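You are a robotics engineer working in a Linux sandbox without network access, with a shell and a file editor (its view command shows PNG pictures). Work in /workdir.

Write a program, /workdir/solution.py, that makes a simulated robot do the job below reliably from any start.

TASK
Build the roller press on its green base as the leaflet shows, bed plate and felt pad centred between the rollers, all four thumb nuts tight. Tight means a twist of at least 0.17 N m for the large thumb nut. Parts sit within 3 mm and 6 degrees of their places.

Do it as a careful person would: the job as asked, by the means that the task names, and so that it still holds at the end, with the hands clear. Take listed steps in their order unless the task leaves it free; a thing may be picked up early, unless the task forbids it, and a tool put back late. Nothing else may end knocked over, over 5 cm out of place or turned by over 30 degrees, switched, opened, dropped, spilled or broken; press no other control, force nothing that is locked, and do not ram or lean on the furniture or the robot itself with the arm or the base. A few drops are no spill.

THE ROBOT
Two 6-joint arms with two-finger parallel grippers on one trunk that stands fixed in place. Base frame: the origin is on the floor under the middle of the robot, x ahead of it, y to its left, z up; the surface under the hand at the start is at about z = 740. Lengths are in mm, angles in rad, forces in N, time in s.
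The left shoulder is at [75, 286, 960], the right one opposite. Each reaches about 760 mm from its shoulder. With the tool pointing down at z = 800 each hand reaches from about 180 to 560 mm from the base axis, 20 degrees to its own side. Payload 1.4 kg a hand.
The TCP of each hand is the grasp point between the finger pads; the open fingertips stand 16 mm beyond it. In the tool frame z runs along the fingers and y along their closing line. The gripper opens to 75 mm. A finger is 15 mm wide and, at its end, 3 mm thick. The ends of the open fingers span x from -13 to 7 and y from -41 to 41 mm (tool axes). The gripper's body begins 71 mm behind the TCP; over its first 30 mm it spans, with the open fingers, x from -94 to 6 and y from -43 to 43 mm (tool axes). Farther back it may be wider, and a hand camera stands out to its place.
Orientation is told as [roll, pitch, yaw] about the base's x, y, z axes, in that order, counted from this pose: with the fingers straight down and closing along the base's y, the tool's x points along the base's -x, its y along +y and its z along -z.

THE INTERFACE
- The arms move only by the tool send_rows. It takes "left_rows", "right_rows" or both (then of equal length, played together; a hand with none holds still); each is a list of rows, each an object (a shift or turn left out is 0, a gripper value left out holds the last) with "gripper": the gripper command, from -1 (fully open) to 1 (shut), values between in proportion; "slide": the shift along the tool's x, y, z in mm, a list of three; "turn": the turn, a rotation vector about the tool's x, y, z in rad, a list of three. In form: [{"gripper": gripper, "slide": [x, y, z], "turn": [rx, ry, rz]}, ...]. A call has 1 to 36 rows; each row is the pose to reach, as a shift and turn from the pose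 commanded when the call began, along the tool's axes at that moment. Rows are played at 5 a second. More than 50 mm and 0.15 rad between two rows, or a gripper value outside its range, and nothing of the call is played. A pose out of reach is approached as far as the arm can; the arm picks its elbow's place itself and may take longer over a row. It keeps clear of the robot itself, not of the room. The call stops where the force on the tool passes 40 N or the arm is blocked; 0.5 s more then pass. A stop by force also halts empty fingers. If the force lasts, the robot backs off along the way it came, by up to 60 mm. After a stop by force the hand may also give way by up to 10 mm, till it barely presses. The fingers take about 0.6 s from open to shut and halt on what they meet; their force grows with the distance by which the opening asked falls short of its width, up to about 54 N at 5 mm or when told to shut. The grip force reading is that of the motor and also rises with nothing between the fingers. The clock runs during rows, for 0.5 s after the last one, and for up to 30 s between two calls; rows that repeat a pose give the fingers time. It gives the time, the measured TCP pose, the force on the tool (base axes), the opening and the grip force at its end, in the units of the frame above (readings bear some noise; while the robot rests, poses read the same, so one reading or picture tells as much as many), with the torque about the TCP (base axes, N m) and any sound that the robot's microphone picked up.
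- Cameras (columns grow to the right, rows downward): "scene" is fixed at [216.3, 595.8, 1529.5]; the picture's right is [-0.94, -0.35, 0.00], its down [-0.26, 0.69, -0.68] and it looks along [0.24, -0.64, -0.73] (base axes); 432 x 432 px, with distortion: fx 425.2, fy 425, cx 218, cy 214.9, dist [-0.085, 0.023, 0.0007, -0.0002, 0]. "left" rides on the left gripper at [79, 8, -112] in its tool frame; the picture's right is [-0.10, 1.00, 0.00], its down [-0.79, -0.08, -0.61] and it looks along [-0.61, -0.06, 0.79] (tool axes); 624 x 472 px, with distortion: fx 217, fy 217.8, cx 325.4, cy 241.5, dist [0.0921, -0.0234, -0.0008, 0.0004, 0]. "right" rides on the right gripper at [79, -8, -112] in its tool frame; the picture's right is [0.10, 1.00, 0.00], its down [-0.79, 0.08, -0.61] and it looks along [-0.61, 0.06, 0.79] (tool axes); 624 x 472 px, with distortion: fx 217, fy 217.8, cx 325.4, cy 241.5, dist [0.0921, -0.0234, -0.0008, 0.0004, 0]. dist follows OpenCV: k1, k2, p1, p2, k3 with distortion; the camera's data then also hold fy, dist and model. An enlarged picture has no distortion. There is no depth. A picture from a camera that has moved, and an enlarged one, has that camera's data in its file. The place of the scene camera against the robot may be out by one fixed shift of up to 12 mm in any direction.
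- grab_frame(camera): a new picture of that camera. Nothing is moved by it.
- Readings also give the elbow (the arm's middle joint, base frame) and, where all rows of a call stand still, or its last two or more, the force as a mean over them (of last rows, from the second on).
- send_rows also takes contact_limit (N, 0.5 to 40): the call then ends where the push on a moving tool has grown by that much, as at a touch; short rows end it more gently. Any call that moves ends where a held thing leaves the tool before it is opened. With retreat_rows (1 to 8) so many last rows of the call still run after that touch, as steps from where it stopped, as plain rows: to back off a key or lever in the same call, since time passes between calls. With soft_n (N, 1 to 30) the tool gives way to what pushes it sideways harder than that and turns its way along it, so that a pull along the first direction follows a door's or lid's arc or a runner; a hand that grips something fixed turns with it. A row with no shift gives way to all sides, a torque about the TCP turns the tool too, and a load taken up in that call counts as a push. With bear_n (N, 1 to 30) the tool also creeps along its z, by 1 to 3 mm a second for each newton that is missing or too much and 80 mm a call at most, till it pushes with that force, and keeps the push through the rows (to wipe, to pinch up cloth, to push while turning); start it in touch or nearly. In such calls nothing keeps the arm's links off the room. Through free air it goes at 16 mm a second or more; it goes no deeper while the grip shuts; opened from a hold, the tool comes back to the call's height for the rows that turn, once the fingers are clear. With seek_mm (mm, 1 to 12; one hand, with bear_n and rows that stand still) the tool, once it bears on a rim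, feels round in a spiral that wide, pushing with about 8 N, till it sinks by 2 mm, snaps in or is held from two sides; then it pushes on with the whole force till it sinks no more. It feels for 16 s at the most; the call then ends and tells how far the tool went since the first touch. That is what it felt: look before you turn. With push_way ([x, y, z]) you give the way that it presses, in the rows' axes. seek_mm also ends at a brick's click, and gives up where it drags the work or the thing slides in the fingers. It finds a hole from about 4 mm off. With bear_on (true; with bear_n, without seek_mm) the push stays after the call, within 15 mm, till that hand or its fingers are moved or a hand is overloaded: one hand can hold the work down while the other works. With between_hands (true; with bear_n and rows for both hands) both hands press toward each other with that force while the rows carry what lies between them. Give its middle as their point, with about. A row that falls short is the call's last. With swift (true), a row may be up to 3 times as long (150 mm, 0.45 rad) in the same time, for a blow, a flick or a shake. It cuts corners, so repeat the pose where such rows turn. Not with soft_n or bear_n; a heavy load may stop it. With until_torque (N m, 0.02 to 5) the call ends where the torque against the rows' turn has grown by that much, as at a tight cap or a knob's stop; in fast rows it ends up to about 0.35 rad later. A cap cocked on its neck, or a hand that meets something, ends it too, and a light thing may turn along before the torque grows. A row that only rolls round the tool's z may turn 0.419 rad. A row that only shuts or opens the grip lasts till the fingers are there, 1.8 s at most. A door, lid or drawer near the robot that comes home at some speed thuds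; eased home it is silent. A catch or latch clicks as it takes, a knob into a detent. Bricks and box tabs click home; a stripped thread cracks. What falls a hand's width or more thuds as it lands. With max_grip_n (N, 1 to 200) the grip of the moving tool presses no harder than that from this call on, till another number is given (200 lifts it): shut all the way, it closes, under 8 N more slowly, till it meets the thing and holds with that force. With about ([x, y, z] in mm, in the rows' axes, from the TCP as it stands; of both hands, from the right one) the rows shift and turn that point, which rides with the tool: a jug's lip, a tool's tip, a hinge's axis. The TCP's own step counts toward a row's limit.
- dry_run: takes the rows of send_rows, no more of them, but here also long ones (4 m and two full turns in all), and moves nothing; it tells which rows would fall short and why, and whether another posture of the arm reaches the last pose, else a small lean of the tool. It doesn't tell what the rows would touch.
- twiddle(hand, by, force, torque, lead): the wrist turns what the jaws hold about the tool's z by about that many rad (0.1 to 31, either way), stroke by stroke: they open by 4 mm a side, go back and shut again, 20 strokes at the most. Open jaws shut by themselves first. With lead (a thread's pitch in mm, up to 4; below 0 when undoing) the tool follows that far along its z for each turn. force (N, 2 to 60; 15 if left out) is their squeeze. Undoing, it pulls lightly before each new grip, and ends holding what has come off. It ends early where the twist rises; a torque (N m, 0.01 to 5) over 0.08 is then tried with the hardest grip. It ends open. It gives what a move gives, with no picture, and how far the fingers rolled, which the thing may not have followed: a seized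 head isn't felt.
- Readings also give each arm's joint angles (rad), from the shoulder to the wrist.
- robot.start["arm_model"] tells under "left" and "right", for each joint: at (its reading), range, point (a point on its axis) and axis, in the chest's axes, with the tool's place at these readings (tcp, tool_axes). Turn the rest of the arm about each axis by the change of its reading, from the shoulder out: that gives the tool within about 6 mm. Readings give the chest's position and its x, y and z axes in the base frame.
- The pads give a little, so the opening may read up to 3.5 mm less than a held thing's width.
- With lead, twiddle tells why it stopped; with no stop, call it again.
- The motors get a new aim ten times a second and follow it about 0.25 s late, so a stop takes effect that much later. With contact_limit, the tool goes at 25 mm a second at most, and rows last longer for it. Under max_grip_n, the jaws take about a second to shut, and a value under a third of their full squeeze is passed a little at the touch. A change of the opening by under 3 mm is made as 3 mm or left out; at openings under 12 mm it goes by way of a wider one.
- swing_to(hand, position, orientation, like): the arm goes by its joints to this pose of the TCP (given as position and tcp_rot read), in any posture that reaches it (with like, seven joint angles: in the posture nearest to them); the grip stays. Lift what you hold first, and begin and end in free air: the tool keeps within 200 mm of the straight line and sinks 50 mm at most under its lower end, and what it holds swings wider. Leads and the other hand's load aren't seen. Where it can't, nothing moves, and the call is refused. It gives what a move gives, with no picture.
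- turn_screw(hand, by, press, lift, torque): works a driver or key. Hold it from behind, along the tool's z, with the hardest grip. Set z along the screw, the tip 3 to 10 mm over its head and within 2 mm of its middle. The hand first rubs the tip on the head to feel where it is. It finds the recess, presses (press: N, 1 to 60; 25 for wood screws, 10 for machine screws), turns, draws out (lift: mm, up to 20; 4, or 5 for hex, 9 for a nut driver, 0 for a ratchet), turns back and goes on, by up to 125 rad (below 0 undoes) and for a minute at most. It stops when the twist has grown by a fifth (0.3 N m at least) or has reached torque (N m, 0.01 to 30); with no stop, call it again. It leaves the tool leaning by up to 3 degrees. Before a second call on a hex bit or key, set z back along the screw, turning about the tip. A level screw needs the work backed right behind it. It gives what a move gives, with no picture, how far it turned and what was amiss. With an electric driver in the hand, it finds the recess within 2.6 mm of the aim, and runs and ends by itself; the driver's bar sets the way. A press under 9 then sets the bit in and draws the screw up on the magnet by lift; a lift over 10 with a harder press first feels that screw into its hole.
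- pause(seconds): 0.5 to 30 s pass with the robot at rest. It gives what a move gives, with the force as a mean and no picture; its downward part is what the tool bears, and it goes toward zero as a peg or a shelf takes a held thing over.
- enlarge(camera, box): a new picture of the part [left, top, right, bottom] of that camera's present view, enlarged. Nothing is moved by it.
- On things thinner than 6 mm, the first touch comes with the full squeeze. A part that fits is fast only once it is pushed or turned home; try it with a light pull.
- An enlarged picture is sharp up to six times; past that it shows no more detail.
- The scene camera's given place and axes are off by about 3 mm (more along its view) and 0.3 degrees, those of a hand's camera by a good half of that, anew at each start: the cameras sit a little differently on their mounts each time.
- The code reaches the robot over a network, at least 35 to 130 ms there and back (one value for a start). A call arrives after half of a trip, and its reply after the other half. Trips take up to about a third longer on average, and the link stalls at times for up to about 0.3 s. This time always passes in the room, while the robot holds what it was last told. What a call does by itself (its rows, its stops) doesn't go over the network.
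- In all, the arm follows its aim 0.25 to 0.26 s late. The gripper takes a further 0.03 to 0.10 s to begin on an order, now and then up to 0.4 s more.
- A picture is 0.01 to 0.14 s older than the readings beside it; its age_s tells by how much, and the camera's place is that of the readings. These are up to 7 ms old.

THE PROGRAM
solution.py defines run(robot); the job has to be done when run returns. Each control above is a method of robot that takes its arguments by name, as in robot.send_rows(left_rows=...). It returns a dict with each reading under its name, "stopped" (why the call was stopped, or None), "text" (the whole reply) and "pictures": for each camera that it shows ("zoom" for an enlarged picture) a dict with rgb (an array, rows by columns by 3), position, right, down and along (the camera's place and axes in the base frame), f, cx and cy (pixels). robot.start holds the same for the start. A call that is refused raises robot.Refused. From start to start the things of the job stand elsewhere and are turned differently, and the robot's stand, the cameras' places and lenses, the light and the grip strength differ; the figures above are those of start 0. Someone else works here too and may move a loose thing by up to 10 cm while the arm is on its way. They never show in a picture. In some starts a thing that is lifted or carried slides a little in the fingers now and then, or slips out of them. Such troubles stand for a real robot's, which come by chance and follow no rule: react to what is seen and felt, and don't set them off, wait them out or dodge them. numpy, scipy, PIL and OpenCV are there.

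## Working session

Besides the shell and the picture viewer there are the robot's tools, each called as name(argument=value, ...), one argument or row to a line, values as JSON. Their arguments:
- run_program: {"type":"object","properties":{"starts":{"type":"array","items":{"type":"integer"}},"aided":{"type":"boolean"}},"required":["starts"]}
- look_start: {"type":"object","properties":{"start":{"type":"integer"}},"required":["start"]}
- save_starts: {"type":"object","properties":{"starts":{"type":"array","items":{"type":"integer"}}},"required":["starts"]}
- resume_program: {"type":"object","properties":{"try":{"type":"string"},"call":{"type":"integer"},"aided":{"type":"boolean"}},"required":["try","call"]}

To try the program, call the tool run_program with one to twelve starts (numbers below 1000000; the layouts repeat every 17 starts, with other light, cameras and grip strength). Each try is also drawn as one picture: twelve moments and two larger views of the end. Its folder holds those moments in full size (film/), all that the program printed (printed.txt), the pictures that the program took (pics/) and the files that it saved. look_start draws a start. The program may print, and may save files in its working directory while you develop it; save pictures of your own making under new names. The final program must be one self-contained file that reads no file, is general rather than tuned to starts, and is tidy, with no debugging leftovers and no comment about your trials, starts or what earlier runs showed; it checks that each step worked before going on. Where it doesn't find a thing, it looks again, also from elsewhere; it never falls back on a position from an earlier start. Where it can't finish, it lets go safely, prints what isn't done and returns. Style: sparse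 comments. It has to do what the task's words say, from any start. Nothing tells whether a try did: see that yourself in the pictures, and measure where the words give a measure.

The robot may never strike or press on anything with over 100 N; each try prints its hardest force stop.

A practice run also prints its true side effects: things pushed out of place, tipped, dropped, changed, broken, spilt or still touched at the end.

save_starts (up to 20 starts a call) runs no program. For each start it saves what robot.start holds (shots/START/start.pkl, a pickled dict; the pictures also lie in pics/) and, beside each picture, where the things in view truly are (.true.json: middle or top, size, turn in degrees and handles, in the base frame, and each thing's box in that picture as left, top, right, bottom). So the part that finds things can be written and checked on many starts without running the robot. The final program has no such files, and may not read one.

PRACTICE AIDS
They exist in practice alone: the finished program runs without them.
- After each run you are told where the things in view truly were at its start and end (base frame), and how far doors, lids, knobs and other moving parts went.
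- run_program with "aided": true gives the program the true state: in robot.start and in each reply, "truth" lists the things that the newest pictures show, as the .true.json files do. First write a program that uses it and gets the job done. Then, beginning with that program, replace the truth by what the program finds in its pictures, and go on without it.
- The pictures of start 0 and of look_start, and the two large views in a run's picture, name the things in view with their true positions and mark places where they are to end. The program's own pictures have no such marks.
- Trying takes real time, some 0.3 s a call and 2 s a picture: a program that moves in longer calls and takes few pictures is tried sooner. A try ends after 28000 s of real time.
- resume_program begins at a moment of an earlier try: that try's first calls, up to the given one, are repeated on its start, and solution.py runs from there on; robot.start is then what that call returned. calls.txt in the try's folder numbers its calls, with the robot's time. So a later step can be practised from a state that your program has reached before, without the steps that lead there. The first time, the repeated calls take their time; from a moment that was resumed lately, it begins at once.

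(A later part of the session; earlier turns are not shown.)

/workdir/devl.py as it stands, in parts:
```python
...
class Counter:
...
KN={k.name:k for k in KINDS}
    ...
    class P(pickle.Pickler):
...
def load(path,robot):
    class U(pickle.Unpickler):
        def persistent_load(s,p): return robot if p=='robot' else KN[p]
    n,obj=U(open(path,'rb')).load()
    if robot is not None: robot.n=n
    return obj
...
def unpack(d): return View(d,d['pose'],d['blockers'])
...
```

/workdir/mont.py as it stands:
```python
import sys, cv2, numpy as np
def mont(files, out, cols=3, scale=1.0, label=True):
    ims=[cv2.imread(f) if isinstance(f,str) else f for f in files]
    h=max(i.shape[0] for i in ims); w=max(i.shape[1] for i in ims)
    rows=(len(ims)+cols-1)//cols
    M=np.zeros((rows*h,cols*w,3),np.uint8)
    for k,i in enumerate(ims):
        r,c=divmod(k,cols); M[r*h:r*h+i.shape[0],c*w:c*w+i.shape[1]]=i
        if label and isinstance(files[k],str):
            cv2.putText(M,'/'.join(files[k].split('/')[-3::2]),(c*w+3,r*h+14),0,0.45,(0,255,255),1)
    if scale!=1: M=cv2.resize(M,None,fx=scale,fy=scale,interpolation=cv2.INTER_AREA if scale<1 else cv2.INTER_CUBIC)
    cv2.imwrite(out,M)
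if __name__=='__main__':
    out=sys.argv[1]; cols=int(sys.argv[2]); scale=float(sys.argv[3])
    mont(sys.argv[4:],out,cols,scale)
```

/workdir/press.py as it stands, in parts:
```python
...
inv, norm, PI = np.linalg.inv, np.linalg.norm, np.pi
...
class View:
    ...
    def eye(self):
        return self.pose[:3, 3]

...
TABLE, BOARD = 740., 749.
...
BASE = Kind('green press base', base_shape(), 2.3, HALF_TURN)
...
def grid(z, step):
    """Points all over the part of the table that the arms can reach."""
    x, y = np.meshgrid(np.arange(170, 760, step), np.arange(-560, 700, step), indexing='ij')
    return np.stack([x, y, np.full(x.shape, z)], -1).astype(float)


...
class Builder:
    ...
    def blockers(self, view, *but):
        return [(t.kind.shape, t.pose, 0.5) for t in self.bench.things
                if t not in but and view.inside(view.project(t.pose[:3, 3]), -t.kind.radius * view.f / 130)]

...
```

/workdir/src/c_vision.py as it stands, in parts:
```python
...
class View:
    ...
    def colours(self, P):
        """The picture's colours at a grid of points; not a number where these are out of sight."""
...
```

run_program(
  starts=[0,1,2,3,4,5,7,8,9,10,11,12],
  aided=true,
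)

```text
start 0: the program ran to its end; ended at 124 s after 94 calls; force stops 0; side effects: none; picture: runs/033_start0/film.png
truly, at the start (base frame, mm): green press base middle [555.0, -10.0, 808.0], turned -90.0 degrees; black saddle middle [328.0, 44.0, 747.0], turned 87.0 degrees; brass saddle middle [395.0, 280.0, 759.0], turned -90.0 degrees; red bar middle [395.0, -190.0, 754.0], turned -90.0 degrees; black saddle middle [334.0, 269.0, 762.0], turned 20.0 degrees; brass saddle middle [426.0, 285.0, 759.0], turned -90.0 degrees; red bar middle [465.0, -168.0, 754.0], turned 89.0 degrees; drive roller middle [570.0, 176.0, 773.0], turned -90.0 degrees; press bed plate middle [620.0, -275.0, 761.0], turned -90.0 degrees; hard felt pad middle [528.0, -250.0, 759.0], turned -90.0 degrees; plain steel roller middle [570.0, 269.0, 773.0], turned -90.0 degrees; white spacer middle [499.0, -386.0, 761.0], turned 40.0 degrees; white spacer middle [441.0, -418.0, 752.0], turned -41.0 degrees; white spacer middle [467.0, -379.0, 761.0], turned 165.0 degrees; white spacer middle [681.0, -317.0, 752.0], turned -172.0 degrees; large thumb nut middle [404.0, 88.0, 756.0], turned 170.0 degrees
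truly, at the end (base frame, mm): green press base middle [555.0, -10.0, 808.0], turned -90.0 degrees; black saddle middle [328.0, 44.0, 747.0], turned 87.0 degrees; brass saddle middle [395.0, 280.0, 759.0], turned -90.0 degrees; red bar middle [395.0, -190.0, 754.0], turned -90.0 degrees; black saddle middle [334.0, 269.0, 762.0], turned 20.0 degrees; brass saddle middle [426.0, 285.0, 759.0], turned -90.0 degrees; red bar middle [465.0, -168.0, 754.0], turned 89.0 degrees; drive roller middle [570.0, 176.0, 773.0], turned -90.0 degrees; press bed plate middle [620.0, -275.0, 761.0], turned -90.0 degrees; hard felt pad middle [528.0, -250.0, 759.0], turned -90.0 degrees; plain steel roller middle [570.0, 269.0, 773.0], turned -90.0 degrees; white spacer middle [499.0, -386.0, 761.0], turned 40.0 degrees; white spacer middle [441.0, -418.0, 752.0], turned -41.0 degrees; white spacer middle [467.0, -379.0, 761.0], turned 165.0 degrees; white spacer middle [681.0, -317.0, 752.0], turned -172.0 degrees; large thumb nut middle [404.0, 88.0, 756.0], turned 170.0 degrees

start 1: the program ran to its end; ended at 114 s after 95 calls; force stops 0; side effects: none; picture: runs/033_start1/film.png
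truly, at the start (base frame, mm): green press base middle [505.0, 40.0, 808.0], turned -90.0 degrees; black saddle middle [272.0, 258.0, 747.0], turned -74.0 degrees; brass saddle middle [341.0, 355.0, 759.0], turned 141.0 degrees; red bar middle [363.0, -158.0, 754.0], turned 89.0 degrees; black saddle middle [397.0, 220.0, 765.0], turned -90.0 degrees; brass saddle middle [397.0, 330.0, 759.0], turned -90.0 degrees; red bar middle [556.0, -104.0, 754.0], turned 7.0 degrees; drive roller middle [520.0, 226.0, 773.0], turned -90.0 degrees; press bed plate middle [570.0, -225.0, 761.0], turned -90.0 degrees; hard felt pad middle [478.0, -200.0, 759.0], turned -90.0 degrees; plain steel roller middle [520.0, 319.0, 773.0], turned -90.0 degrees; white spacer middle [340.0, -357.0, 761.0], turned 93.0 degrees; white spacer middle [428.0, -319.0, 761.0], turned 179.0 degrees; white spacer middle [324.0, -292.0, 761.0], turned -180.0 degrees; white spacer middle [478.0, -301.0, 761.0], turned 66.0 degrees; large thumb nut middle [355.0, 127.0, 756.0], turned -90.0 degrees
truly, at the end (base frame, mm): green press base middle [505.0, 40.0, 808.0], turned -90.0 degrees; black saddle middle [272.0, 258.0, 747.0], turned -74.0 degrees; brass saddle middle [341.0, 355.0, 759.0], turned 141.0 degrees; red bar middle [363.0, -158.0, 754.0], turned 89.0 degrees; black saddle middle [397.0, 220.0, 765.0], turned -90.0 degrees; brass saddle middle [397.0, 330.0, 759.0], turned -90.0 degrees; red bar middle [556.0, -104.0, 754.0], turned 7.0 degrees; drive roller middle [520.0, 226.0, 773.0], turned -90.0 degrees; press bed plate middle [570.0, -225.0, 761.0], turned -90.0 degrees; hard felt pad middle [478.0, -200.0, 759.0], turned -90.0 degrees; plain steel roller middle [520.0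, 319.0, 773.0], turned -90.0 degrees; white spacer middle [340.0, -357.0, 761.0], turned 93.0 degrees; white spacer middle [428.0, -319.0, 761.0], turned 179.0 degrees; white spacer middle [324.0, -292.0, 761.0], turned -180.0 degrees; white spacer middle [478.0, -301.0, 761.0], turned 66.0 degrees; large thumb nut middle [355.0, 127.0, 756.0], turned -90.0 degrees

start 2: the program ran to its end; ended at 115 s after 97 calls; force stops 0; side effects: none; picture: runs/033_start2/film.png
truly, at the start (base frame, mm): green press base middle [555.0, 40.0, 808.0], turned -90.0 degrees; black saddle middle [406.0, 216.0, 765.0], turned -177.0 degrees; brass saddle middle [357.0, 375.0, 759.0], turned 33.0 degrees; red bar middle [395.0, -140.0, 754.0], turned -90.0 degrees; black saddle middle [365.0, 115.0, 765.0], turned -86.0 degrees; brass saddle middle [457.0, 393.0, 759.0], turned -9.0 degrees; red bar middle [461.0, -164.0, 754.0], turned -60.0 degrees; drive roller middle [570.0, 226.0, 773.0], turned -90.0 degrees; press bed plate middle [620.0, -225.0, 761.0], turned -90.0 degrees; hard felt pad middle [528.0, -200.0, 759.0], turned -90.0 degrees; plain steel roller middle [570.0, 319.0, 773.0], turned -90.0 degrees; white spacer middle [427.0, -241.0, 761.0], turned -157.0 degrees; white spacer middle [460.0, -244.0, 761.0], turned -101.0 degrees; white spacer middle [693.0, -292.0, 752.0], turned 36.0 degrees; white spacer middle [518.0, -290.0, 761.0], turned -45.0 degrees; large thumb nut middle [405.0, 127.0, 756.0], turned -90.0 degrees
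truly, at the end (base frame, mm): green press base middle [555.0, 40.0, 808.0], turned -90.0 degrees; black saddle middle [406.0, 216.0, 765.0], turned -177.0 degrees; brass saddle middle [357.0, 375.0, 759.0], turned 33.0 degrees; red bar middle [395.0, -140.0, 754.0], turned -90.0 degrees; black saddle middle [365.0, 115.0, 765.0], turned -86.0 degrees; brass saddle middle [457.0, 393.0, 759.0], turned -9.0 degrees; red bar middle [461.0, -164.0, 754.0], turned -60.0 degrees; drive roller middle [570.0, 226.0, 773.0], turned -90.0 degrees; press bed plate middle [620.0, -225.0, 761.0], turned -90.0 degrees; hard felt pad middle [528.0, -200.0, 759.0], turned -90.0 degrees; plain steel roller middle [570.0, 319.0, 773.0], turned -90.0 degrees; white spacer middle [427.0, -241.0, 761.0], turned -157.0 degrees; white spacer middle [460.0, -244.0, 761.0], turned -101.0 degrees; white spacer middle [693.0, -292.0, 752.0], turned 36.0 degrees; white spacer middle [518.0, -290.0, 761.0], turned -45.0 degrees; large thumb nut middle [405.0, 127.0, 756.0], turned -90.0 degrees

start 3: the program ran to its end; ended at 115 s after 97 calls; force stops 0; side effects: none; picture: runs/033_start3/film.png
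truly, at the start (base frame, mm): green press base middle [516.0, 145.0, 808.0], turned -89.0 degrees; black saddle middle [306.0, 77.0, 765.0], turned -70.0 degrees; brass saddle middle [348.0, 462.0, 759.0], turned -93.0 degrees; red bar middle [340.0, -66.0, 754.0], turned 106.0 degrees; black saddle middle [280.0, 420.0, 756.0], turned -92.0 degrees; brass saddle middle [398.0, 499.0, 759.0], turned 127.0 degrees; red bar middle [397.0, -40.0, 754.0], turned -90.0 degrees; drive roller middle [520.0, 326.0, 773.0], turned -90.0 degrees; press bed plate middle [570.0, -125.0, 761.0], turned -90.0 degrees; hard felt pad middle [478.0, -100.0, 759.0], turned -90.0 degrees; plain steel roller middle [520.0, 419.0, 773.0], turned -90.0 degrees; white spacer middle [472.0, -219.0, 761.0], turned -111.0 degrees; white spacer middle [510.0, -246.0, 761.0], turned -161.0 degrees; white spacer middle [334.0, -153.0, 761.0], turned 126.0 degrees; white spacer middle [412.0, -211.0, 761.0], turned -146.0 degrees; large thumb nut middle [355.0, 227.0, 756.0], turned -90.0 degrees
truly, at the end (base frame, mm): green press base middle [516.0, 145.0, 808.0], turned -89.0 degrees; black saddle middle [306.0, 77.0, 765.0], turned -70.0 degrees; brass saddle middle [348.0, 462.0, 759.0], turned -93.0 degrees; red bar middle [340.0, -66.0, 754.0], turned 106.0 degrees; black saddle middle [280.0, 420.0, 756.0], turned -92.0 degrees; brass saddle middle [398.0, 499.0, 759.0], turned 127.0 degrees; red bar middle [397.0, -40.0, 754.0], turned -90.0 degrees; drive roller middle [520.0, 326.0, 773.0], turned -90.0 degrees; press bed plate middle [570.0, -125.0, 761.0], turned -90.0 degrees; hard felt pad middle [478.0, -100.0, 759.0], turned -90.0 degrees; plain steel roller middle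 [520.0, 419.0, 773.0], turned -90.0 degrees; white spacer middle [472.0, -219.0, 761.0], turned -111.0 degrees; white spacer middle [510.0, -246.0, 761.0], turned -161.0 degrees; white spacer middle [334.0, -153.0, 761.0], turned 126.0 degrees; white spacer middle [412.0, -211.0, 761.0], turned -146.0 degrees; large thumb nut middle [355.0, 227.0, 756.0], turned -90.0 degrees

start 4: the program ran to its end; ended at 119 s after 93 calls; force stops 0; side effects: none; picture: runs/033_start4/film.png
truly, at the start (base frame, mm): green press base middle [466.0, 87.0, 808.0], turned -74.0 degrees; black saddle middle [241.0, 302.0, 763.0], turned 1.0 degrees; brass saddle middle [283.0, 443.0, 759.0], turned 119.0 degrees; red bar middle [293.0, -117.0, 754.0], turned -52.0 degrees; black saddle middle [347.0, 270.0, 765.0], turned -90.0 degrees; brass saddle middle [281.0, 371.0, 759.0], turned 149.0 degrees; red bar middle [347.0, -90.0, 754.0], turned -90.0 degrees; drive roller middle [470.0, 276.0, 773.0], turned -90.0 degrees; press bed plate middle [520.0, -175.0, 761.0], turned -90.0 degrees; hard felt pad middle [428.0, -150.0, 759.0], turned -90.0 degrees; plain steel roller middle [470.0, 369.0, 773.0], turned -90.0 degrees; white spacer middle [307.0, -307.0, 761.0], turned -87.0 degrees; white spacer middle [599.0, -169.0, 752.0], turned 45.0 degrees; white spacer middle [273.0, -270.0, 761.0], turned -66.0 degrees; white spacer middle [339.0, -291.0, 761.0], turned 43.0 degrees; large thumb nut middle [305.0, 177.0, 756.0], turned -90.0 degrees
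truly, at the end (base frame, mm): green press base middle [466.0, 87.0, 808.0], turned -74.0 degrees; black saddle middle [241.0, 302.0, 763.0], turned 1.0 degrees; brass saddle middle [283.0, 443.0, 759.0], turned 119.0 degrees; red bar middle [293.0, -117.0, 754.0], turned -52.0 degrees; black saddle middle [347.0, 270.0, 765.0], turned -90.0 degrees; brass saddle middle [281.0, 371.0, 759.0], turned 149.0 degrees; red bar middle [347.0, -90.0, 754.0], turned -90.0 degrees; drive roller middle [470.0, 276.0, 773.0], turned -90.0 degrees; press bed plate middle [520.0, -175.0, 761.0], turned -90.0 degrees; hard felt pad middle [428.0, -150.0, 759.0], turned -90.0 degrees; plain steel roller middle [470.0, 369.0, 773.0], turned -90.0 degrees; white spacer middle [307.0, -307.0, 761.0], turned -87.0 degrees; white spacer middle [599.0, -169.0, 752.0], turned 45.0 degrees; white spacer middle [273.0, -270.0, 761.0], turned -66.0 degrees; white spacer middle [339.0, -291.0, 761.0], turned 43.0 degrees; large thumb nut middle [305.0, 177.0, 756.0], turned -90.0 degrees

start 5: the program ran to its end; ended at 118 s after 95 calls; force stops 0; side effects: none; picture: runs/033_start5/film.png
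truly, at the start (base frame, mm): green press base middle [455.0, 90.0, 808.0], turned -90.0 degrees; black saddle middle [267.0, 169.0, 765.0], turned -98.0 degrees; brass saddle middle [245.0, 371.0, 758.0], turned 170.0 degrees; red bar middle [282.0, -145.0, 754.0], turned -19.0 degrees; black saddle middle [305.0, 268.0, 765.0], turned 168.0 degrees; brass saddle middle [347.0, 380.0, 759.0], turned -90.0 degrees; red bar middle [348.0, -25.0, 754.0], turned 106.0 degrees; drive roller middle [470.0, 276.0, 773.0], turned -90.0 degrees; press bed plate middle [520.0, -175.0, 761.0], turned -90.0 degrees; hard felt pad middle [428.0, -150.0, 759.0], turned -90.0 degrees; plain steel roller middle [470.0, 369.0, 773.0], turned -90.0 degrees; white spacer middle [335.0, -265.0, 761.0], turned -77.0 degrees; white spacer middle [404.0, -328.0, 747.0], turned -180.0 degrees; white spacer middle [586.0, -202.0, 752.0], turned -167.0 degrees; white spacer middle [281.0, -183.0, 761.0], turned -89.0 degrees; large thumb nut middle [305.0, 177.0, 756.0], turned -90.0 degrees
truly, at the end (base frame, mm): green press base middle [455.0, 90.0, 808.0], turned -90.0 degrees; black saddle middle [267.0, 169.0, 765.0], turned -98.0 degrees; brass saddle middle [245.0, 371.0, 758.0], turned 170.0 degrees; red bar middle [282.0, -145.0, 754.0], turned -19.0 degrees; black saddle middle [305.0, 268.0, 765.0], turned 168.0 degrees; brass saddle middle [347.0, 380.0, 759.0], turned -90.0 degrees; red bar middle [348.0, -25.0, 754.0], turned 106.0 degrees; drive roller middle [470.0, 276.0, 773.0], turned -90.0 degrees; press bed plate middle [520.0, -175.0, 761.0], turned -90.0 degrees; hard felt pad middle [428.0, -150.0, 759.0], turned -90.0 degrees; plain steel roller middle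 [470.0, 369.0, 773.0], turned -90.0 degrees; white spacer middle [335.0, -265.0, 761.0], turned -77.0 degrees; white spacer middle [404.0, -328.0, 747.0], turned -180.0 degrees; white spacer middle [586.0, -202.0, 752.0], turned -167.0 degrees; white spacer middle [281.0, -183.0, 761.0], turned -89.0 degrees; large thumb nut middle [305.0, 177.0, 756.0], turned -90.0 degrees

start 7: the program ran to its end; ended at 106 s after 98 calls; force stops 0; side effects: none; picture: runs/033_start7/film.png
truly, at the start (base frame, mm): green press base middle [505.0, 190.0, 808.0], turned -90.0 degrees; black saddle middle [283.0, 369.0, 756.0], turned -88.0 degrees; brass saddle middle [318.0, 482.0, 759.0], turned -17.0 degrees; red bar middle [332.0, 32.0, 754.0], turned -12.0 degrees; black saddle middle [455.0, 577.0, 765.0], turned 41.0 degrees; brass saddle middle [397.0, 480.0, 759.0], turned -90.0 degrees; red bar middle [397.0, 10.0, 754.0], turned -90.0 degrees; drive roller middle [520.0, 376.0, 773.0], turned -90.0 degrees; press bed plate middle [570.0, -75.0, 761.0], turned -90.0 degrees; hard felt pad middle [478.0, -50.0, 759.0], turned -90.0 degrees; plain steel roller middle [520.0, 469.0, 773.0], turned -90.0 degrees; white spacer middle [485.0, -192.0, 761.0], turned 70.0 degrees; white spacer middle [501.0, -138.0, 761.0], turned 142.0 degrees; white spacer middle [353.0, -118.0, 761.0], turned 158.0 degrees; white spacer middle [379.0, -167.0, 761.0], turned 43.0 degrees; large thumb nut middle [355.0, 277.0, 756.0], turned -90.0 degrees
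truly, at the end (base frame, mm): green press base middle [505.0, 190.0, 808.0], turned -90.0 degrees; black saddle middle [283.0, 369.0, 756.0], turned -88.0 degrees; brass saddle middle [318.0, 482.0, 759.0], turned -17.0 degrees; red bar middle [332.0, 32.0, 754.0], turned -12.0 degrees; black saddle middle [455.0, 577.0, 765.0], turned 41.0 degrees; brass saddle middle [397.0, 480.0, 759.0], turned -90.0 degrees; red bar middle [397.0, 10.0, 754.0], turned -90.0 degrees; drive roller middle [520.0, 376.0, 773.0], turned -90.0 degrees; press bed plate middle [570.0, -75.0, 761.0], turned -90.0 degrees; hard felt pad middle [478.0, -50.0, 759.0], turned -90.0 degrees; plain steel roller middle [520.0, 469.0, 773.0], turned -90.0 degrees; white spacer middle [485.0, -192.0, 761.0], turned 70.0 degrees; white spacer middle [501.0, -138.0, 761.0], turned 142.0 degrees; white spacer middle [353.0, -118.0, 761.0], turned 158.0 degrees; white spacer middle [379.0, -167.0, 761.0], turned 43.0 degrees; large thumb nut middle [355.0, 277.0, 756.0], turned -90.0 degrees

start 8: the program ran to its end; ended at 123 s after 97 calls; force stops 0; side effects: none; picture: runs/033_start8/film.png
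truly, at the start (base frame, mm): green press base middle [455.0, 40.0, 808.0], turned -90.0 degrees; black saddle middle [230.0, 185.0, 761.0], turned 47.0 degrees; brass saddle middle [269.0, 322.0, 759.0], turned 58.0 degrees; red bar middle [295.0, -140.0, 754.0], turned -90.0 degrees; black saddle middle [434.0, 428.0, 765.0], turned 69.0 degrees; brass saddle middle [347.0, 330.0, 759.0], turned -90.0 degrees; red bar middle [585.0, -124.0, 745.0], turned 90.0 degrees; drive roller middle [470.0, 226.0, 773.0], turned -90.0 degrees; press bed plate middle [520.0, -225.0, 761.0], turned -90.0 degrees; hard felt pad middle [428.0, -200.0, 759.0], turned -90.0 degrees; plain steel roller middle [470.0, 319.0, 773.0], turned -90.0 degrees; white spacer middle [431.0, -328.0, 761.0], turned -172.0 degrees; white spacer middle [397.0, -341.0, 761.0], turned -10.0 degrees; white spacer middle [376.0, -258.0, 761.0], turned -87.0 degrees; white spacer middle [345.0, -239.0, 761.0], turned -45.0 degrees; large thumb nut middle [305.0, 127.0, 756.0], turned -90.0 degrees
truly, at the end (base frame, mm): green press base middle [455.0, 40.0, 808.0], turned -90.0 degrees; black saddle middle [230.0, 185.0, 761.0], turned 47.0 degrees; brass saddle middle [269.0, 322.0, 759.0], turned 58.0 degrees; red bar middle [295.0, -140.0, 754.0], turned -90.0 degrees; black saddle middle [434.0, 428.0, 765.0], turned 69.0 degrees; brass saddle middle [347.0, 330.0, 759.0], turned -90.0 degrees; red bar middle [585.0, -124.0, 745.0], turned 90.0 degrees; drive roller middle [470.0, 226.0, 773.0], turned -90.0 degrees; press bed plate middle [520.0, -225.0, 761.0], turned -90.0 degrees; hard felt pad middle [428.0, -200.0, 759.0], turned -90.0 degrees; plain steel roller middle [470.0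, 319.0, 773.0], turned -90.0 degrees; white spacer middle [431.0, -328.0, 761.0], turned -172.0 degrees; white spacer middle [397.0, -341.0, 761.0], turned -10.0 degrees; white spacer middle [376.0, -258.0, 761.0], turned -87.0 degrees; white spacer middle [345.0, -239.0, 761.0], turned -45.0 degrees; large thumb nut middle [305.0, 127.0, 756.0], turned -90.0 degrees

start 9: the program ran to its end; ended at 114 s after 97 calls; force stops 0; side effects: none; picture: runs/033_start9/film.png
truly, at the start (base frame, mm): green press base middle [455.0, 140.0, 808.0], turned -90.0 degrees; black saddle middle [213.0, 340.0, 747.0], turned 119.0 degrees; brass saddle middle [266.0, 461.0, 759.0], turned -89.0 degrees; red bar middle [568.0, 59.0, 754.0], turned -157.0 degrees; black saddle middle [218.0, 246.0, 747.0], turned -60.0 degrees; brass saddle middle [347.0, 430.0, 759.0], turned -90.0 degrees; red bar middle [348.0, -16.0, 754.0], turned 0.0 degrees; drive roller middle [470.0, 326.0, 773.0], turned -90.0 degrees; press bed plate middle [520.0, -125.0, 761.0], turned -90.0 degrees; hard felt pad middle [428.0, -100.0, 759.0], turned -90.0 degrees; plain steel roller middle [470.0, 419.0, 773.0], turned -90.0 degrees; white spacer middle [446.0, -245.0, 761.0], turned 133.0 degrees; white spacer middle [315.0, -163.0, 761.0], turned -36.0 degrees; white spacer middle [358.0, -193.0, 761.0], turned -32.0 degrees; white spacer middle [402.0, -191.0, 761.0], turned -150.0 degrees; large thumb nut middle [305.0, 227.0, 756.0], turned -90.0 degrees
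truly, at the end (base frame, mm): green press base middle [455.0, 140.0, 808.0], turned -90.0 degrees; black saddle middle [213.0, 340.0, 747.0], turned 119.0 degrees; brass saddle middle [266.0, 461.0, 759.0], turned -89.0 degrees; red bar middle [568.0, 59.0, 754.0], turned -157.0 degrees; black saddle middle [218.0, 246.0, 747.0], turned -60.0 degrees; brass saddle middle [347.0, 430.0, 759.0], turned -90.0 degrees; red bar middle [348.0, -16.0, 754.0], turned 0.0 degrees; drive roller middle [470.0, 326.0, 773.0], turned -90.0 degrees; press bed plate middle [520.0, -125.0, 761.0], turned -90.0 degrees; hard felt pad middle [428.0, -100.0, 759.0], turned -90.0 degrees; plain steel roller middle [470.0, 419.0, 773.0], turned -90.0 degrees; white spacer middle [446.0, -245.0, 761.0], turned 133.0 degrees; white spacer middle [315.0, -163.0, 761.0], turned -36.0 degrees; white spacer middle [358.0, -193.0, 761.0], turned -32.0 degrees; white spacer middle [402.0, -191.0, 761.0], turned -150.0 degrees; large thumb nut middle [305.0, 227.0, 756.0], turned -90.0 degrees

start 10: the program ran to its end; ended at 127 s after 99 calls; force stops 0; side effects: none; picture: runs/033_start10/film.png
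truly, at the start (base frame, mm): green press base middle [505.0, 90.0, 808.0], turned -90.0 degrees; black saddle middle [285.0, 167.0, 762.0], turned 25.0 degrees; brass saddle middle [305.0, 425.0, 759.0], turned -80.0 degrees; red bar middle [600.0, 24.0, 754.0], turned 73.0 degrees; black saddle middle [283.0, 254.0, 762.0], turned -149.0 degrees; brass saddle middle [397.0, 380.0, 759.0], turned -90.0 degrees; red bar middle [391.0, -123.0, 754.0], turned -70.0 degrees; drive roller middle [520.0, 276.0, 773.0], turned -90.0 degrees; press bed plate middle [570.0, -175.0, 761.0], turned -90.0 degrees; hard felt pad middle [478.0, -150.0, 759.0], turned -90.0 degrees; plain steel roller middle [520.0, 369.0, 773.0], turned -90.0 degrees; white spacer middle [462.0, -243.0, 761.0], turned -155.0 degrees; white spacer middle [418.0, -193.0, 761.0], turned 166.0 degrees; white spacer middle [468.0, -281.0, 761.0], turned 153.0 degrees; white spacer middle [383.0, -331.0, 747.0], turned 10.0 degrees; large thumb nut middle [355.0, 177.0, 756.0], turned -90.0 degrees
truly, at the end (base frame, mm): green press base middle [505.0, 90.0, 808.0], turned -90.0 degrees; black saddle middle [285.0, 167.0, 762.0], turned 25.0 degrees; brass saddle middle [305.0, 425.0, 759.0], turned -80.0 degrees; red bar middle [600.0, 24.0, 754.0], turned 73.0 degrees; black saddle middle [283.0, 254.0, 762.0], turned -149.0 degrees; brass saddle middle [397.0, 380.0, 759.0], turned -90.0 degrees; red bar middle [391.0, -123.0, 754.0], turned -70.0 degrees; drive roller middle [520.0, 276.0, 773.0], turned -90.0 degrees; press bed plate middle [570.0, -175.0, 761.0], turned -90.0 degrees; hard felt pad middle [478.0, -150.0, 759.0], turned -90.0 degrees; plain steel roller middle [520.0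, 369.0, 773.0], turned -90.0 degrees; white spacer middle [462.0, -243.0, 761.0], turned -155.0 degrees; white spacer middle [418.0, -193.0, 761.0], turned 166.0 degrees; white spacer middle [468.0, -281.0, 761.0], turned 153.0 degrees; white spacer middle [383.0, -331.0, 747.0], turned 10.0 degrees; large thumb nut middle [355.0, 177.0, 756.0], turned -90.0 degrees

start 11: the program ran to its end; ended at 117 s after 96 calls; force stops 0; side effects: none; picture: runs/033_start11/film.png
truly, at the start (base frame, mm): green press base middle [455.0, 90.0, 808.0], turned -90.0 degrees; black saddle middle [237.0, 242.0, 763.0], turned -174.0 degrees; brass saddle middle [264.0, 389.0, 759.0], turned 89.0 degrees; red bar middle [303.0, -135.0, 754.0], turned 166.0 degrees; black saddle middle [218.0, 135.0, 747.0], turned -119.0 degrees; brass saddle middle [317.0, 391.0, 759.0], turned 75.0 degrees; red bar middle [411.0, -50.0, 754.0], turned -176.0 degrees; drive roller middle [470.0, 276.0, 773.0], turned -90.0 degrees; press bed plate middle [520.0, -175.0, 761.0], turned -90.0 degrees; hard felt pad middle [428.0, -150.0, 759.0], turned -90.0 degrees; plain steel roller middle [470.0, 369.0, 773.0], turned -90.0 degrees; white spacer middle [278.0, -260.0, 761.0], turned 79.0 degrees; white spacer middle [271.0, -228.0, 761.0], turned -99.0 degrees; white spacer middle [404.0, -245.0, 761.0], turned 18.0 degrees; white spacer middle [450.0, -255.0, 761.0], turned -98.0 degrees; large thumb nut middle [305.0, 177.0, 756.0], turned -90.0 degrees
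truly, at the end (base frame, mm): green press base middle [455.0, 90.0, 808.0], turned -90.0 degrees; black saddle middle [237.0, 242.0, 763.0], turned -174.0 degrees; brass saddle middle [264.0, 389.0, 759.0], turned 89.0 degrees; red bar middle [303.0, -135.0, 754.0], turned 166.0 degrees; black saddle middle [218.0, 135.0, 747.0], turned -119.0 degrees; brass saddle middle [317.0, 391.0, 759.0], turned 75.0 degrees; red bar middle [411.0, -50.0, 754.0], turned -176.0 degrees; drive roller middle [470.0, 276.0, 773.0], turned -90.0 degrees; press bed plate middle [520.0, -175.0, 761.0], turned -90.0 degrees; hard felt pad middle [428.0, -150.0, 759.0], turned -90.0 degrees; plain steel roller middle [470.0, 369.0, 773.0], turned -90.0 degrees; white spacer middle [278.0, -260.0, 761.0], turned 79.0 degrees; white spacer middle [271.0, -228.0, 761.0], turned -99.0 degrees; white spacer middle [404.0, -245.0, 761.0], turned 18.0 degrees; white spacer middle [450.0, -255.0, 761.0], turned -98.0 degrees; large thumb nut middle [305.0, 177.0, 756.0], turned -90.0 degrees

start 12: the program ran to its end; ended at 120 s after 97 calls; force stops 0; side effects: none; picture: runs/033_start12/film.png
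truly, at the start (base frame, mm): green press base middle [555.0, 90.0, 808.0], turned -90.0 degrees; black saddle middle [331.0, 172.0, 761.0], turned -56.0 degrees; brass saddle middle [369.0, 416.0, 759.0], turned -161.0 degrees; red bar middle [395.0, -90.0, 754.0], turned -90.0 degrees; black saddle middle [322.0, 289.0, 747.0], turned -107.0 degrees; brass saddle middle [447.0, 380.0, 759.0], turned -90.0 degrees; red bar middle [665.0, 67.0, 754.0], turned 165.0 degrees; drive roller middle [570.0, 276.0, 773.0], turned -90.0 degrees; press bed plate middle [620.0, -175.0, 761.0], turned -90.0 degrees; hard felt pad middle [528.0, -150.0, 759.0], turned -90.0 degrees; plain steel roller middle [570.0, 369.0, 773.0], turned -90.0 degrees; white spacer middle [570.0, -265.0, 761.0], turned 22.0 degrees; white spacer middle [464.0, -199.0, 761.0], turned -30.0 degrees; white spacer middle [408.0, -283.0, 761.0], turned 148.0 degrees; white spacer middle [526.0, -243.0, 761.0], turned -127.0 degrees; large thumb nut middle [405.0, 177.0, 756.0], turned -90.0 degrees
truly, at the end (base frame, mm): green press base middle [555.0, 90.0, 808.0], turned -90.0 degrees; black saddle middle [331.0, 172.0, 761.0], turned -56.0 degrees; brass saddle middle [369.0, 416.0, 759.0], turned -161.0 degrees; red bar middle [395.0, -90.0, 754.0], turned -90.0 degrees; black saddle middle [322.0, 289.0, 747.0], turned -107.0 degrees; brass saddle middle [447.0, 380.0, 759.0], turned -90.0 degrees; red bar middle [665.0, 67.0, 754.0], turned 165.0 degrees; drive roller middle [570.0, 276.0, 773.0], turned -90.0 degrees; press bed plate middle [620.0, -175.0, 761.0], turned -90.0 degrees; hard felt pad middle [528.0, -150.0, 759.0], turned -90.0 degrees; plain steel roller middle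 [570.0, 369.0, 773.0], turned -90.0 degrees; white spacer middle [570.0, -265.0, 761.0], turned 22.0 degrees; white spacer middle [464.0, -199.0, 761.0], turned -30.0 degrees; white spacer middle [408.0, -283.0, 761.0], turned 148.0 degrees; white spacer middle [526.0, -243.0, 761.0], turned -127.0 degrees; large thumb nut middle [405.0, 177.0, 756.0], turned -90.0 degrees
```

run_program(
  starts=[13,14,15,16],
  aided=true,
)

```text
start 13: the program ran to its end; ended at 127 s after 99 calls; force stops 0; side effects: none; picture: runs/034_start13/film.png
truly, at the start (base frame, mm): green press base middle [492.0, 133.0, 808.0], turned 111.0 degrees; black saddle middle [270.0, 325.0, 747.0], turned 82.0 degrees; brass saddle middle [305.0, 478.0, 759.0], turned 115.0 degrees; red bar middle [351.0, -3.0, 754.0], turned 142.0 degrees; black saddle middle [397.0, 320.0, 765.0], turned -90.0 degrees; brass saddle middle [413.0, 489.0, 759.0], turned 176.0 degrees; red bar middle [647.0, -38.0, 745.0], turned -96.0 degrees; drive roller middle [520.0, 326.0, 773.0], turned -90.0 degrees; press bed plate middle [570.0, -125.0, 761.0], turned -90.0 degrees; hard felt pad middle [478.0, -100.0, 759.0], turned -90.0 degrees; plain steel roller middle [520.0, 419.0, 773.0], turned -90.0 degrees; white spacer middle [322.0, -121.0, 761.0], turned 165.0 degrees; white spacer middle [388.0, -271.0, 752.0], turned 32.0 degrees; white spacer middle [637.0, -171.0, 752.0], turned 109.0 degrees; white spacer middle [449.0, -251.0, 761.0], turned 9.0 degrees; large thumb nut middle [355.0, 227.0, 756.0], turned -90.0 degrees
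truly, at the end (base frame, mm): green press base middle [492.0, 133.0, 808.0], turned 111.0 degrees; black saddle middle [270.0, 325.0, 747.0], turned 82.0 degrees; brass saddle middle [305.0, 478.0, 759.0], turned 115.0 degrees; red bar middle [351.0, -3.0, 754.0], turned 142.0 degrees; black saddle middle [397.0, 320.0, 765.0], turned -90.0 degrees; brass saddle middle [413.0, 489.0, 759.0], turned 176.0 degrees; red bar middle [647.0, -38.0, 745.0], turned -96.0 degrees; drive roller middle [520.0, 326.0, 773.0], turned -90.0 degrees; press bed plate middle [570.0, -125.0, 761.0], turned -90.0 degrees; hard felt pad middle [478.0, -100.0, 759.0], turned -90.0 degrees; plain steel roller middle [520.0, 419.0, 773.0], turned -90.0 degrees; white spacer middle [388.0, -271.0, 752.0], turned 32.0 degrees; white spacer middle [637.0, -171.0, 752.0], turned 109.0 degrees; white spacer middle [449.0, -251.0, 761.0], turned 9.0 degrees; large thumb nut middle [355.0, 227.0, 756.0], turned -90.0 degrees; large thumb nut middle [355.0, 169.0, 756.0], turned -90.0 degrees

start 14: the program ran to its end; ended at 118 s after 95 calls; force stops 0; side effects: none; picture: runs/034_start14/film.png
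truly, at the start (base frame, mm): green press base middle [555.0, 140.0, 808.0], turned -90.0 degrees; black saddle middle [342.0, 219.0, 764.0], turned 164.0 degrees; brass saddle middle [341.0, 454.0, 756.0], turned 109.0 degrees; red bar middle [698.0, -46.0, 745.0], turned -93.0 degrees; black saddle middle [339.0, 385.0, 763.0], turned -14.0 degrees; brass saddle middle [435.0, 467.0, 759.0], turned -99.0 degrees; red bar middle [389.0, -57.0, 754.0], turned 27.0 degrees; drive roller middle [570.0, 326.0, 773.0], turned -90.0 degrees; press bed plate middle [620.0, -125.0, 761.0], turned -90.0 degrees; hard felt pad middle [528.0, -100.0, 759.0], turned -90.0 degrees; plain steel roller middle [570.0, 419.0, 773.0], turned -90.0 degrees; white spacer middle [373.0, -256.0, 761.0], turned -174.0 degrees; white spacer middle [425.0, -183.0, 761.0], turned -152.0 degrees; white spacer middle [524.0, -185.0, 761.0], turned 163.0 degrees; white spacer middle [681.0, -136.0, 752.0], turned 161.0 degrees; large thumb nut middle [425.0, 240.0, 756.0], turned 59.0 degrees
truly, at the end (base frame, mm): green press base middle [555.0, 140.0, 808.0], turned -90.0 degrees; black saddle middle [342.0, 219.0, 764.0], turned 164.0 degrees; brass saddle middle [341.0, 454.0, 756.0], turned 109.0 degrees; red bar middle [698.0, -46.0, 745.0], turned -93.0 degrees; black saddle middle [339.0, 385.0, 763.0], turned -14.0 degrees; brass saddle middle [435.0, 467.0, 759.0], turned -99.0 degrees; red bar middle [389.0, -57.0, 754.0], turned 27.0 degrees; drive roller middle [570.0, 326.0, 773.0], turned -90.0 degrees; press bed plate middle [620.0, -125.0, 761.0], turned -90.0 degrees; hard felt pad middle [528.0, -100.0, 759.0], turned -90.0 degrees; plain steel roller middle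 [570.0, 419.0, 773.0], turned -90.0 degrees; white spacer middle [373.0, -256.0, 761.0], turned -174.0 degrees; white spacer middle [425.0, -183.0, 761.0], turned -152.0 degrees; white spacer middle [524.0, -185.0, 761.0], turned 163.0 degrees; white spacer middle [681.0, -136.0, 752.0], turned 161.0 degrees; large thumb nut middle [425.0, 240.0, 756.0], turned 59.0 degrees

start 15: the program ran to its end; ended at 119 s after 100 calls; force stops 0; side effects: none; picture: runs/034_start15/film.png
truly, at the start (base frame, mm): green press base middle [508.0, 107.0, 808.0], turned 99.0 degrees; black saddle middle [287.0, 313.0, 763.0], turned 175.0 degrees; brass saddle middle [317.0, 415.0, 759.0], turned 20.0 degrees; red bar middle [350.0, -151.0, 754.0], turned 119.0 degrees; black saddle middle [262.0, 211.0, 747.0], turned -108.0 degrees; brass saddle middle [378.0, 374.0, 759.0], turned 176.0 degrees; red bar middle [630.0, 55.0, 751.0], turned 74.0 degrees; drive roller middle [520.0, 276.0, 773.0], turned -90.0 degrees; press bed plate middle [570.0, -175.0, 761.0], turned -90.0 degrees; hard felt pad middle [478.0, -150.0, 759.0], turned -90.0 degrees; plain steel roller middle [520.0, 369.0, 773.0], turned -90.0 degrees; white spacer middle [386.0, -303.0, 761.0], turned -144.0 degrees; white spacer middle [494.0, -233.0, 761.0], turned 9.0 degrees; white spacer middle [516.0, -298.0, 761.0], turned 105.0 degrees; white spacer middle [458.0, -259.0, 761.0], turned 14.0 degrees; large thumb nut middle [355.0, 177.0, 756.0], turned -90.0 degrees
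truly, at the end (base frame, mm): green press base middle [508.0, 107.0, 808.0], turned 99.0 degrees; black saddle middle [287.0, 313.0, 763.0], turned 175.0 degrees; brass saddle middle [317.0, 415.0, 759.0], turned 20.0 degrees; red bar middle [350.0, -151.0, 754.0], turned 119.0 degrees; black saddle middle [262.0, 211.0, 747.0], turned -108.0 degrees; brass saddle middle [378.0, 374.0, 759.0], turned 176.0 degrees; red bar middle [630.0, 55.0, 751.0], turned 74.0 degrees; drive roller middle [520.0, 276.0, 773.0], turned -90.0 degrees; press bed plate middle [570.0, -175.0, 761.0], turned -90.0 degrees; hard felt pad middle [478.0, -150.0, 759.0], turned -90.0 degrees; plain steel roller middle [520.0, 369.0, 773.0], turned -90.0 degrees; white spacer middle [386.0, -303.0, 761.0], turned -144.0 degrees; white spacer middle [494.0, -233.0, 761.0], turned 9.0 degrees; white spacer middle [516.0, -298.0, 761.0], turned 105.0 degrees; white spacer middle [458.0, -259.0, 761.0], turned 14.0 degrees; large thumb nut middle [355.0, 177.0, 756.0], turned -90.0 degrees

start 16: the program ran to its end; ended at 123 s after 95 calls; force stops 0; side effects: none; picture: runs/034_start16/film.png
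truly, at the start (base frame, mm): green press base middle [555.0, 40.0, 808.0], turned -90.0 degrees; black saddle middle [331.0, 163.0, 762.0], turned -144.0 degrees; brass saddle middle [392.0, 371.0, 759.0], turned -91.0 degrees; red bar middle [381.0, -160.0, 754.0], turned -97.0 degrees; black saddle middle [321.0, -50.0, 747.0], turned -70.0 degrees; brass saddle middle [454.0, 354.0, 759.0], turned 60.0 degrees; red bar middle [494.0, -111.0, 754.0], turned -176.0 degrees; drive roller middle [570.0, 226.0, 773.0], turned -90.0 degrees; press bed plate middle [620.0, -225.0, 761.0], turned -90.0 degrees; hard felt pad middle [528.0, -200.0, 759.0], turned -90.0 degrees; plain steel roller middle [570.0, 319.0, 773.0], turned -90.0 degrees; white spacer middle [368.0, -318.0, 761.0], turned -50.0 degrees; white spacer middle [432.0, -241.0, 761.0], turned -106.0 degrees; white spacer middle [538.0, -293.0, 761.0], turned 175.0 degrees; white spacer middle [500.0, -332.0, 761.0], turned 154.0 degrees; large thumb nut middle [405.0, 127.0, 756.0], turned -90.0 degrees
truly, at the end (base frame, mm): green press base middle [555.0, 40.0, 808.0], turned -90.0 degrees; black saddle middle [331.0, 163.0, 762.0], turned -144.0 degrees; brass saddle middle [392.0, 371.0, 759.0], turned -91.0 degrees; red bar middle [381.0, -160.0, 754.0], turned -97.0 degrees; black saddle middle [321.0, -50.0, 747.0], turned -70.0 degrees; brass saddle middle [454.0, 354.0, 759.0], turned 60.0 degrees; red bar middle [494.0, -111.0, 754.0], turned -176.0 degrees; drive roller middle [570.0, 226.0, 773.0], turned -90.0 degrees; press bed plate middle [620.0, -225.0, 761.0], turned -90.0 degrees; hard felt pad middle [528.0, -200.0, 759.0], turned -90.0 degrees; plain steel roller middle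 [570.0, 319.0, 773.0], turned -90.0 degrees; white spacer middle [368.0, -318.0, 761.0], turned -50.0 degrees; white spacer middle [432.0, -241.0, 761.0], turned -106.0 degrees; white spacer middle [538.0, -293.0, 761.0], turned 175.0 degrees; white spacer middle [500.0, -332.0, 761.0], turned 154.0 degrees; large thumb nut middle [405.0, 127.0, 756.0], turned -90.0 degrees
```

```bash
cd /workdir; for d in $(ls -d runs/* | tail -16); do echo $d $(grep -v "np.float\|misses" $d/log.txt | tr '\n' ' ' | sed 's/ calib [a-z]*//g; s/ 0\.\([0-9][0-9]\)/ \1/g; s/\(\.[0-9]\)[0-9]*/\1/g'); done
```

```text
runs/033_start0 base [555.8 -11.1 749. ] 1.5 81 73 85 76 85 77 82 77 88 83 75 80 77 81 77 84 79 79 base [553.8 -3.4 749. ] 1.5 92.3 end 123.9
runs/033_start1 base [501.2 42.5 749. ] 1.5 79 72 83 74 80 72 77 82 75 87 74 85 85 75 88 81 79 84 base [511.5 58.8 749. ] 1.6 85.1 end 114.0
runs/033_start10 base [507.6 95.2 749. ] 1.5 84 72 81 74 83 83 78 86 88 78 75 85 76 80 76 81 80 76 base [501.2 82.4 749. ] 1.5 95.0 end 126.7
runs/033_start11 base [469.2 107.4 749. ] 1.4 77 66 68 76 70 81 70 85 76 94 75 84 86 77 87 90 89 87 base [463.4 98.5 749. ] 1.6 88.5 end 117.2
runs/033_start12 base [557.9 91.3 749. ] 1.5 79 69 71 75 82 85 73 83 82 80 83 77 76 73 85 83 71 75 base [539.5 108.0 749. ] 1.6 86.6 end 119.8
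runs/033_start2 base [555.3 35.1 749. ] 1.5 69 67 71 69 72 77 77 69 67 81 82 75 77 73 82 83 74 77 base [556.3 52.5 749. ] 1.5 86.5 end 115.1
runs/033_start3 base [516.5 146.3 749. ] 1.5 75 65 80 69 68 70 75 77 69 79 75 82 81 71 80 79 73 77 base [528.3 137.5 749. ] 1.5 87.0 end 114.3
runs/033_start4 base [466.4 87.7 749. ] 1.8 83 77 78 74 86 77 82 78 72 85 73 85 79 85 84 86 81 81 base [465.0 81.9 749. ] 1.8 88.0 end 118.3
runs/033_start5 base [457.6 95.9 749. ] 1.5 85 71 81 83 80 75 76 86 87 88 71 86 79 78 86 84 82 89 base [460.4 84.3 749. ] 1.5 89.1 end 118.2
runs/033_start7 base [510.0 194.7 749. ] 1.5 82 72 77 82 77 83 88 72 87 81 77 88 79 84 78 76 78 84 base [510.1 193.2 749. ] 1.5 79.3 end 106.2
runs/033_start8 base [460.1 36.8 749. ] 1.5 81 87 86 81 82 73 84 86 78 80 78 82 81 72 74 82 84 79 base [464.4 22.6 749. ] 1.5 92.0 end 123.0
runs/033_start9 base [457.0 138.6 749. ] 1.5 85 71 81 85 74 78 85 88 86 85 73 89 85 82 82 82 72 72 base [443.4 138.5 749. ] 1.5 87.2 end 114.2
runs/034_start13 base [505.7 131.6 749. ] 1.9 85 78 81 80 87 78 77 89 80 83 76 80 81 83 82 80 84 87 base [485.8 137.6 749. ] 1.9 93.1 end 126.2
runs/034_start14 base [564.1 135.4 749. ] 1.5 81 66 75 76 85 76 81 86 75 79 77 90 82 80 82 86 87 79 base [554.0 146.2 749. ] 1.5 86.8 end 117.7
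runs/034_start15 base [513.0 108.2 749. ] 1.7 77 70 72 83 76 81 79 86 82 79 72 89 78 78 85 86 73 76 base [502.4 113.8 749. ] 1.7 90.3 end 119.3
runs/034_start16 base [553.9 43.9 749. ] 1.5 82 72 77 79 76 83 76 76 84 76 71 71 71 70 81 76 69 72 base [550.1 52.7 749. ] 1.5 93.0 end 122.8
```

```bash
cd /workdir; cat > data.py <<'E'
from devl import *
import glob
press.show=lambda *a:0; press.note=lambda *a:0
def data(s):
    M,B,faults,truth,scene,out=pickle.load(open(glob.glob(f'/workdir/runs/03[234]_start{s}/data.pkl')[0],'rb'))
    th=[]
    for t in truth:
        if t['name'] in KN and 'base' not in t['name'] and not any(u['name']==t['name'] and norm(np.subtract(u['centre'],t['centre']))<5 for u in th): th.append(t)
    return M,B,faults,th,scene,out
E
cat > d1.py <<'E'
from data import *
from mont import mont
ims=[]
for s in (6,11,14,13):
    M,B,faults,th,scene,out=data(s); P=grid(BOARD+3,2.)
    C=[]
    for n,p,d,zs in out:
        v=unpack(d); v.blockers.append((BASE.shape,B,2)); c=v.colours(P); c[norm(P[...,:2]-v.eye[:2],axis=2)>1.1*(v.eye[2]-BOARD)]=np.nan; C.append(c)
    im=np.nan_to_num(np.nanmedian(C,0)).astype(np.uint8)[::-1,::-1,::-1].copy(); ims.append(im); print(s,len(th),[len(z[3]) for z in out])
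mont(ims,'tmp/m.png',2,1.2)
E
python3 d1.py 2>&1 | grep -v Warn
```

```text
  im=np.nan_to_num(np.nanmedian(C,0)).astype(np.uint8)[::-1,::-1,::-1].copy(); ims.append(im); print(s,len(th),[len(z[3]) for z in out])
6 15 [3, 4, 5, 3, 3, 4, 3, 1]
11 15 [3, 5, 5, 3, 2, 4, 3, 0]
14 15 [4, 2, 4, 5, 2, 4, 4, 1]
13 15 [3, 3, 4, 4, 3, 4, 4, 1]
```

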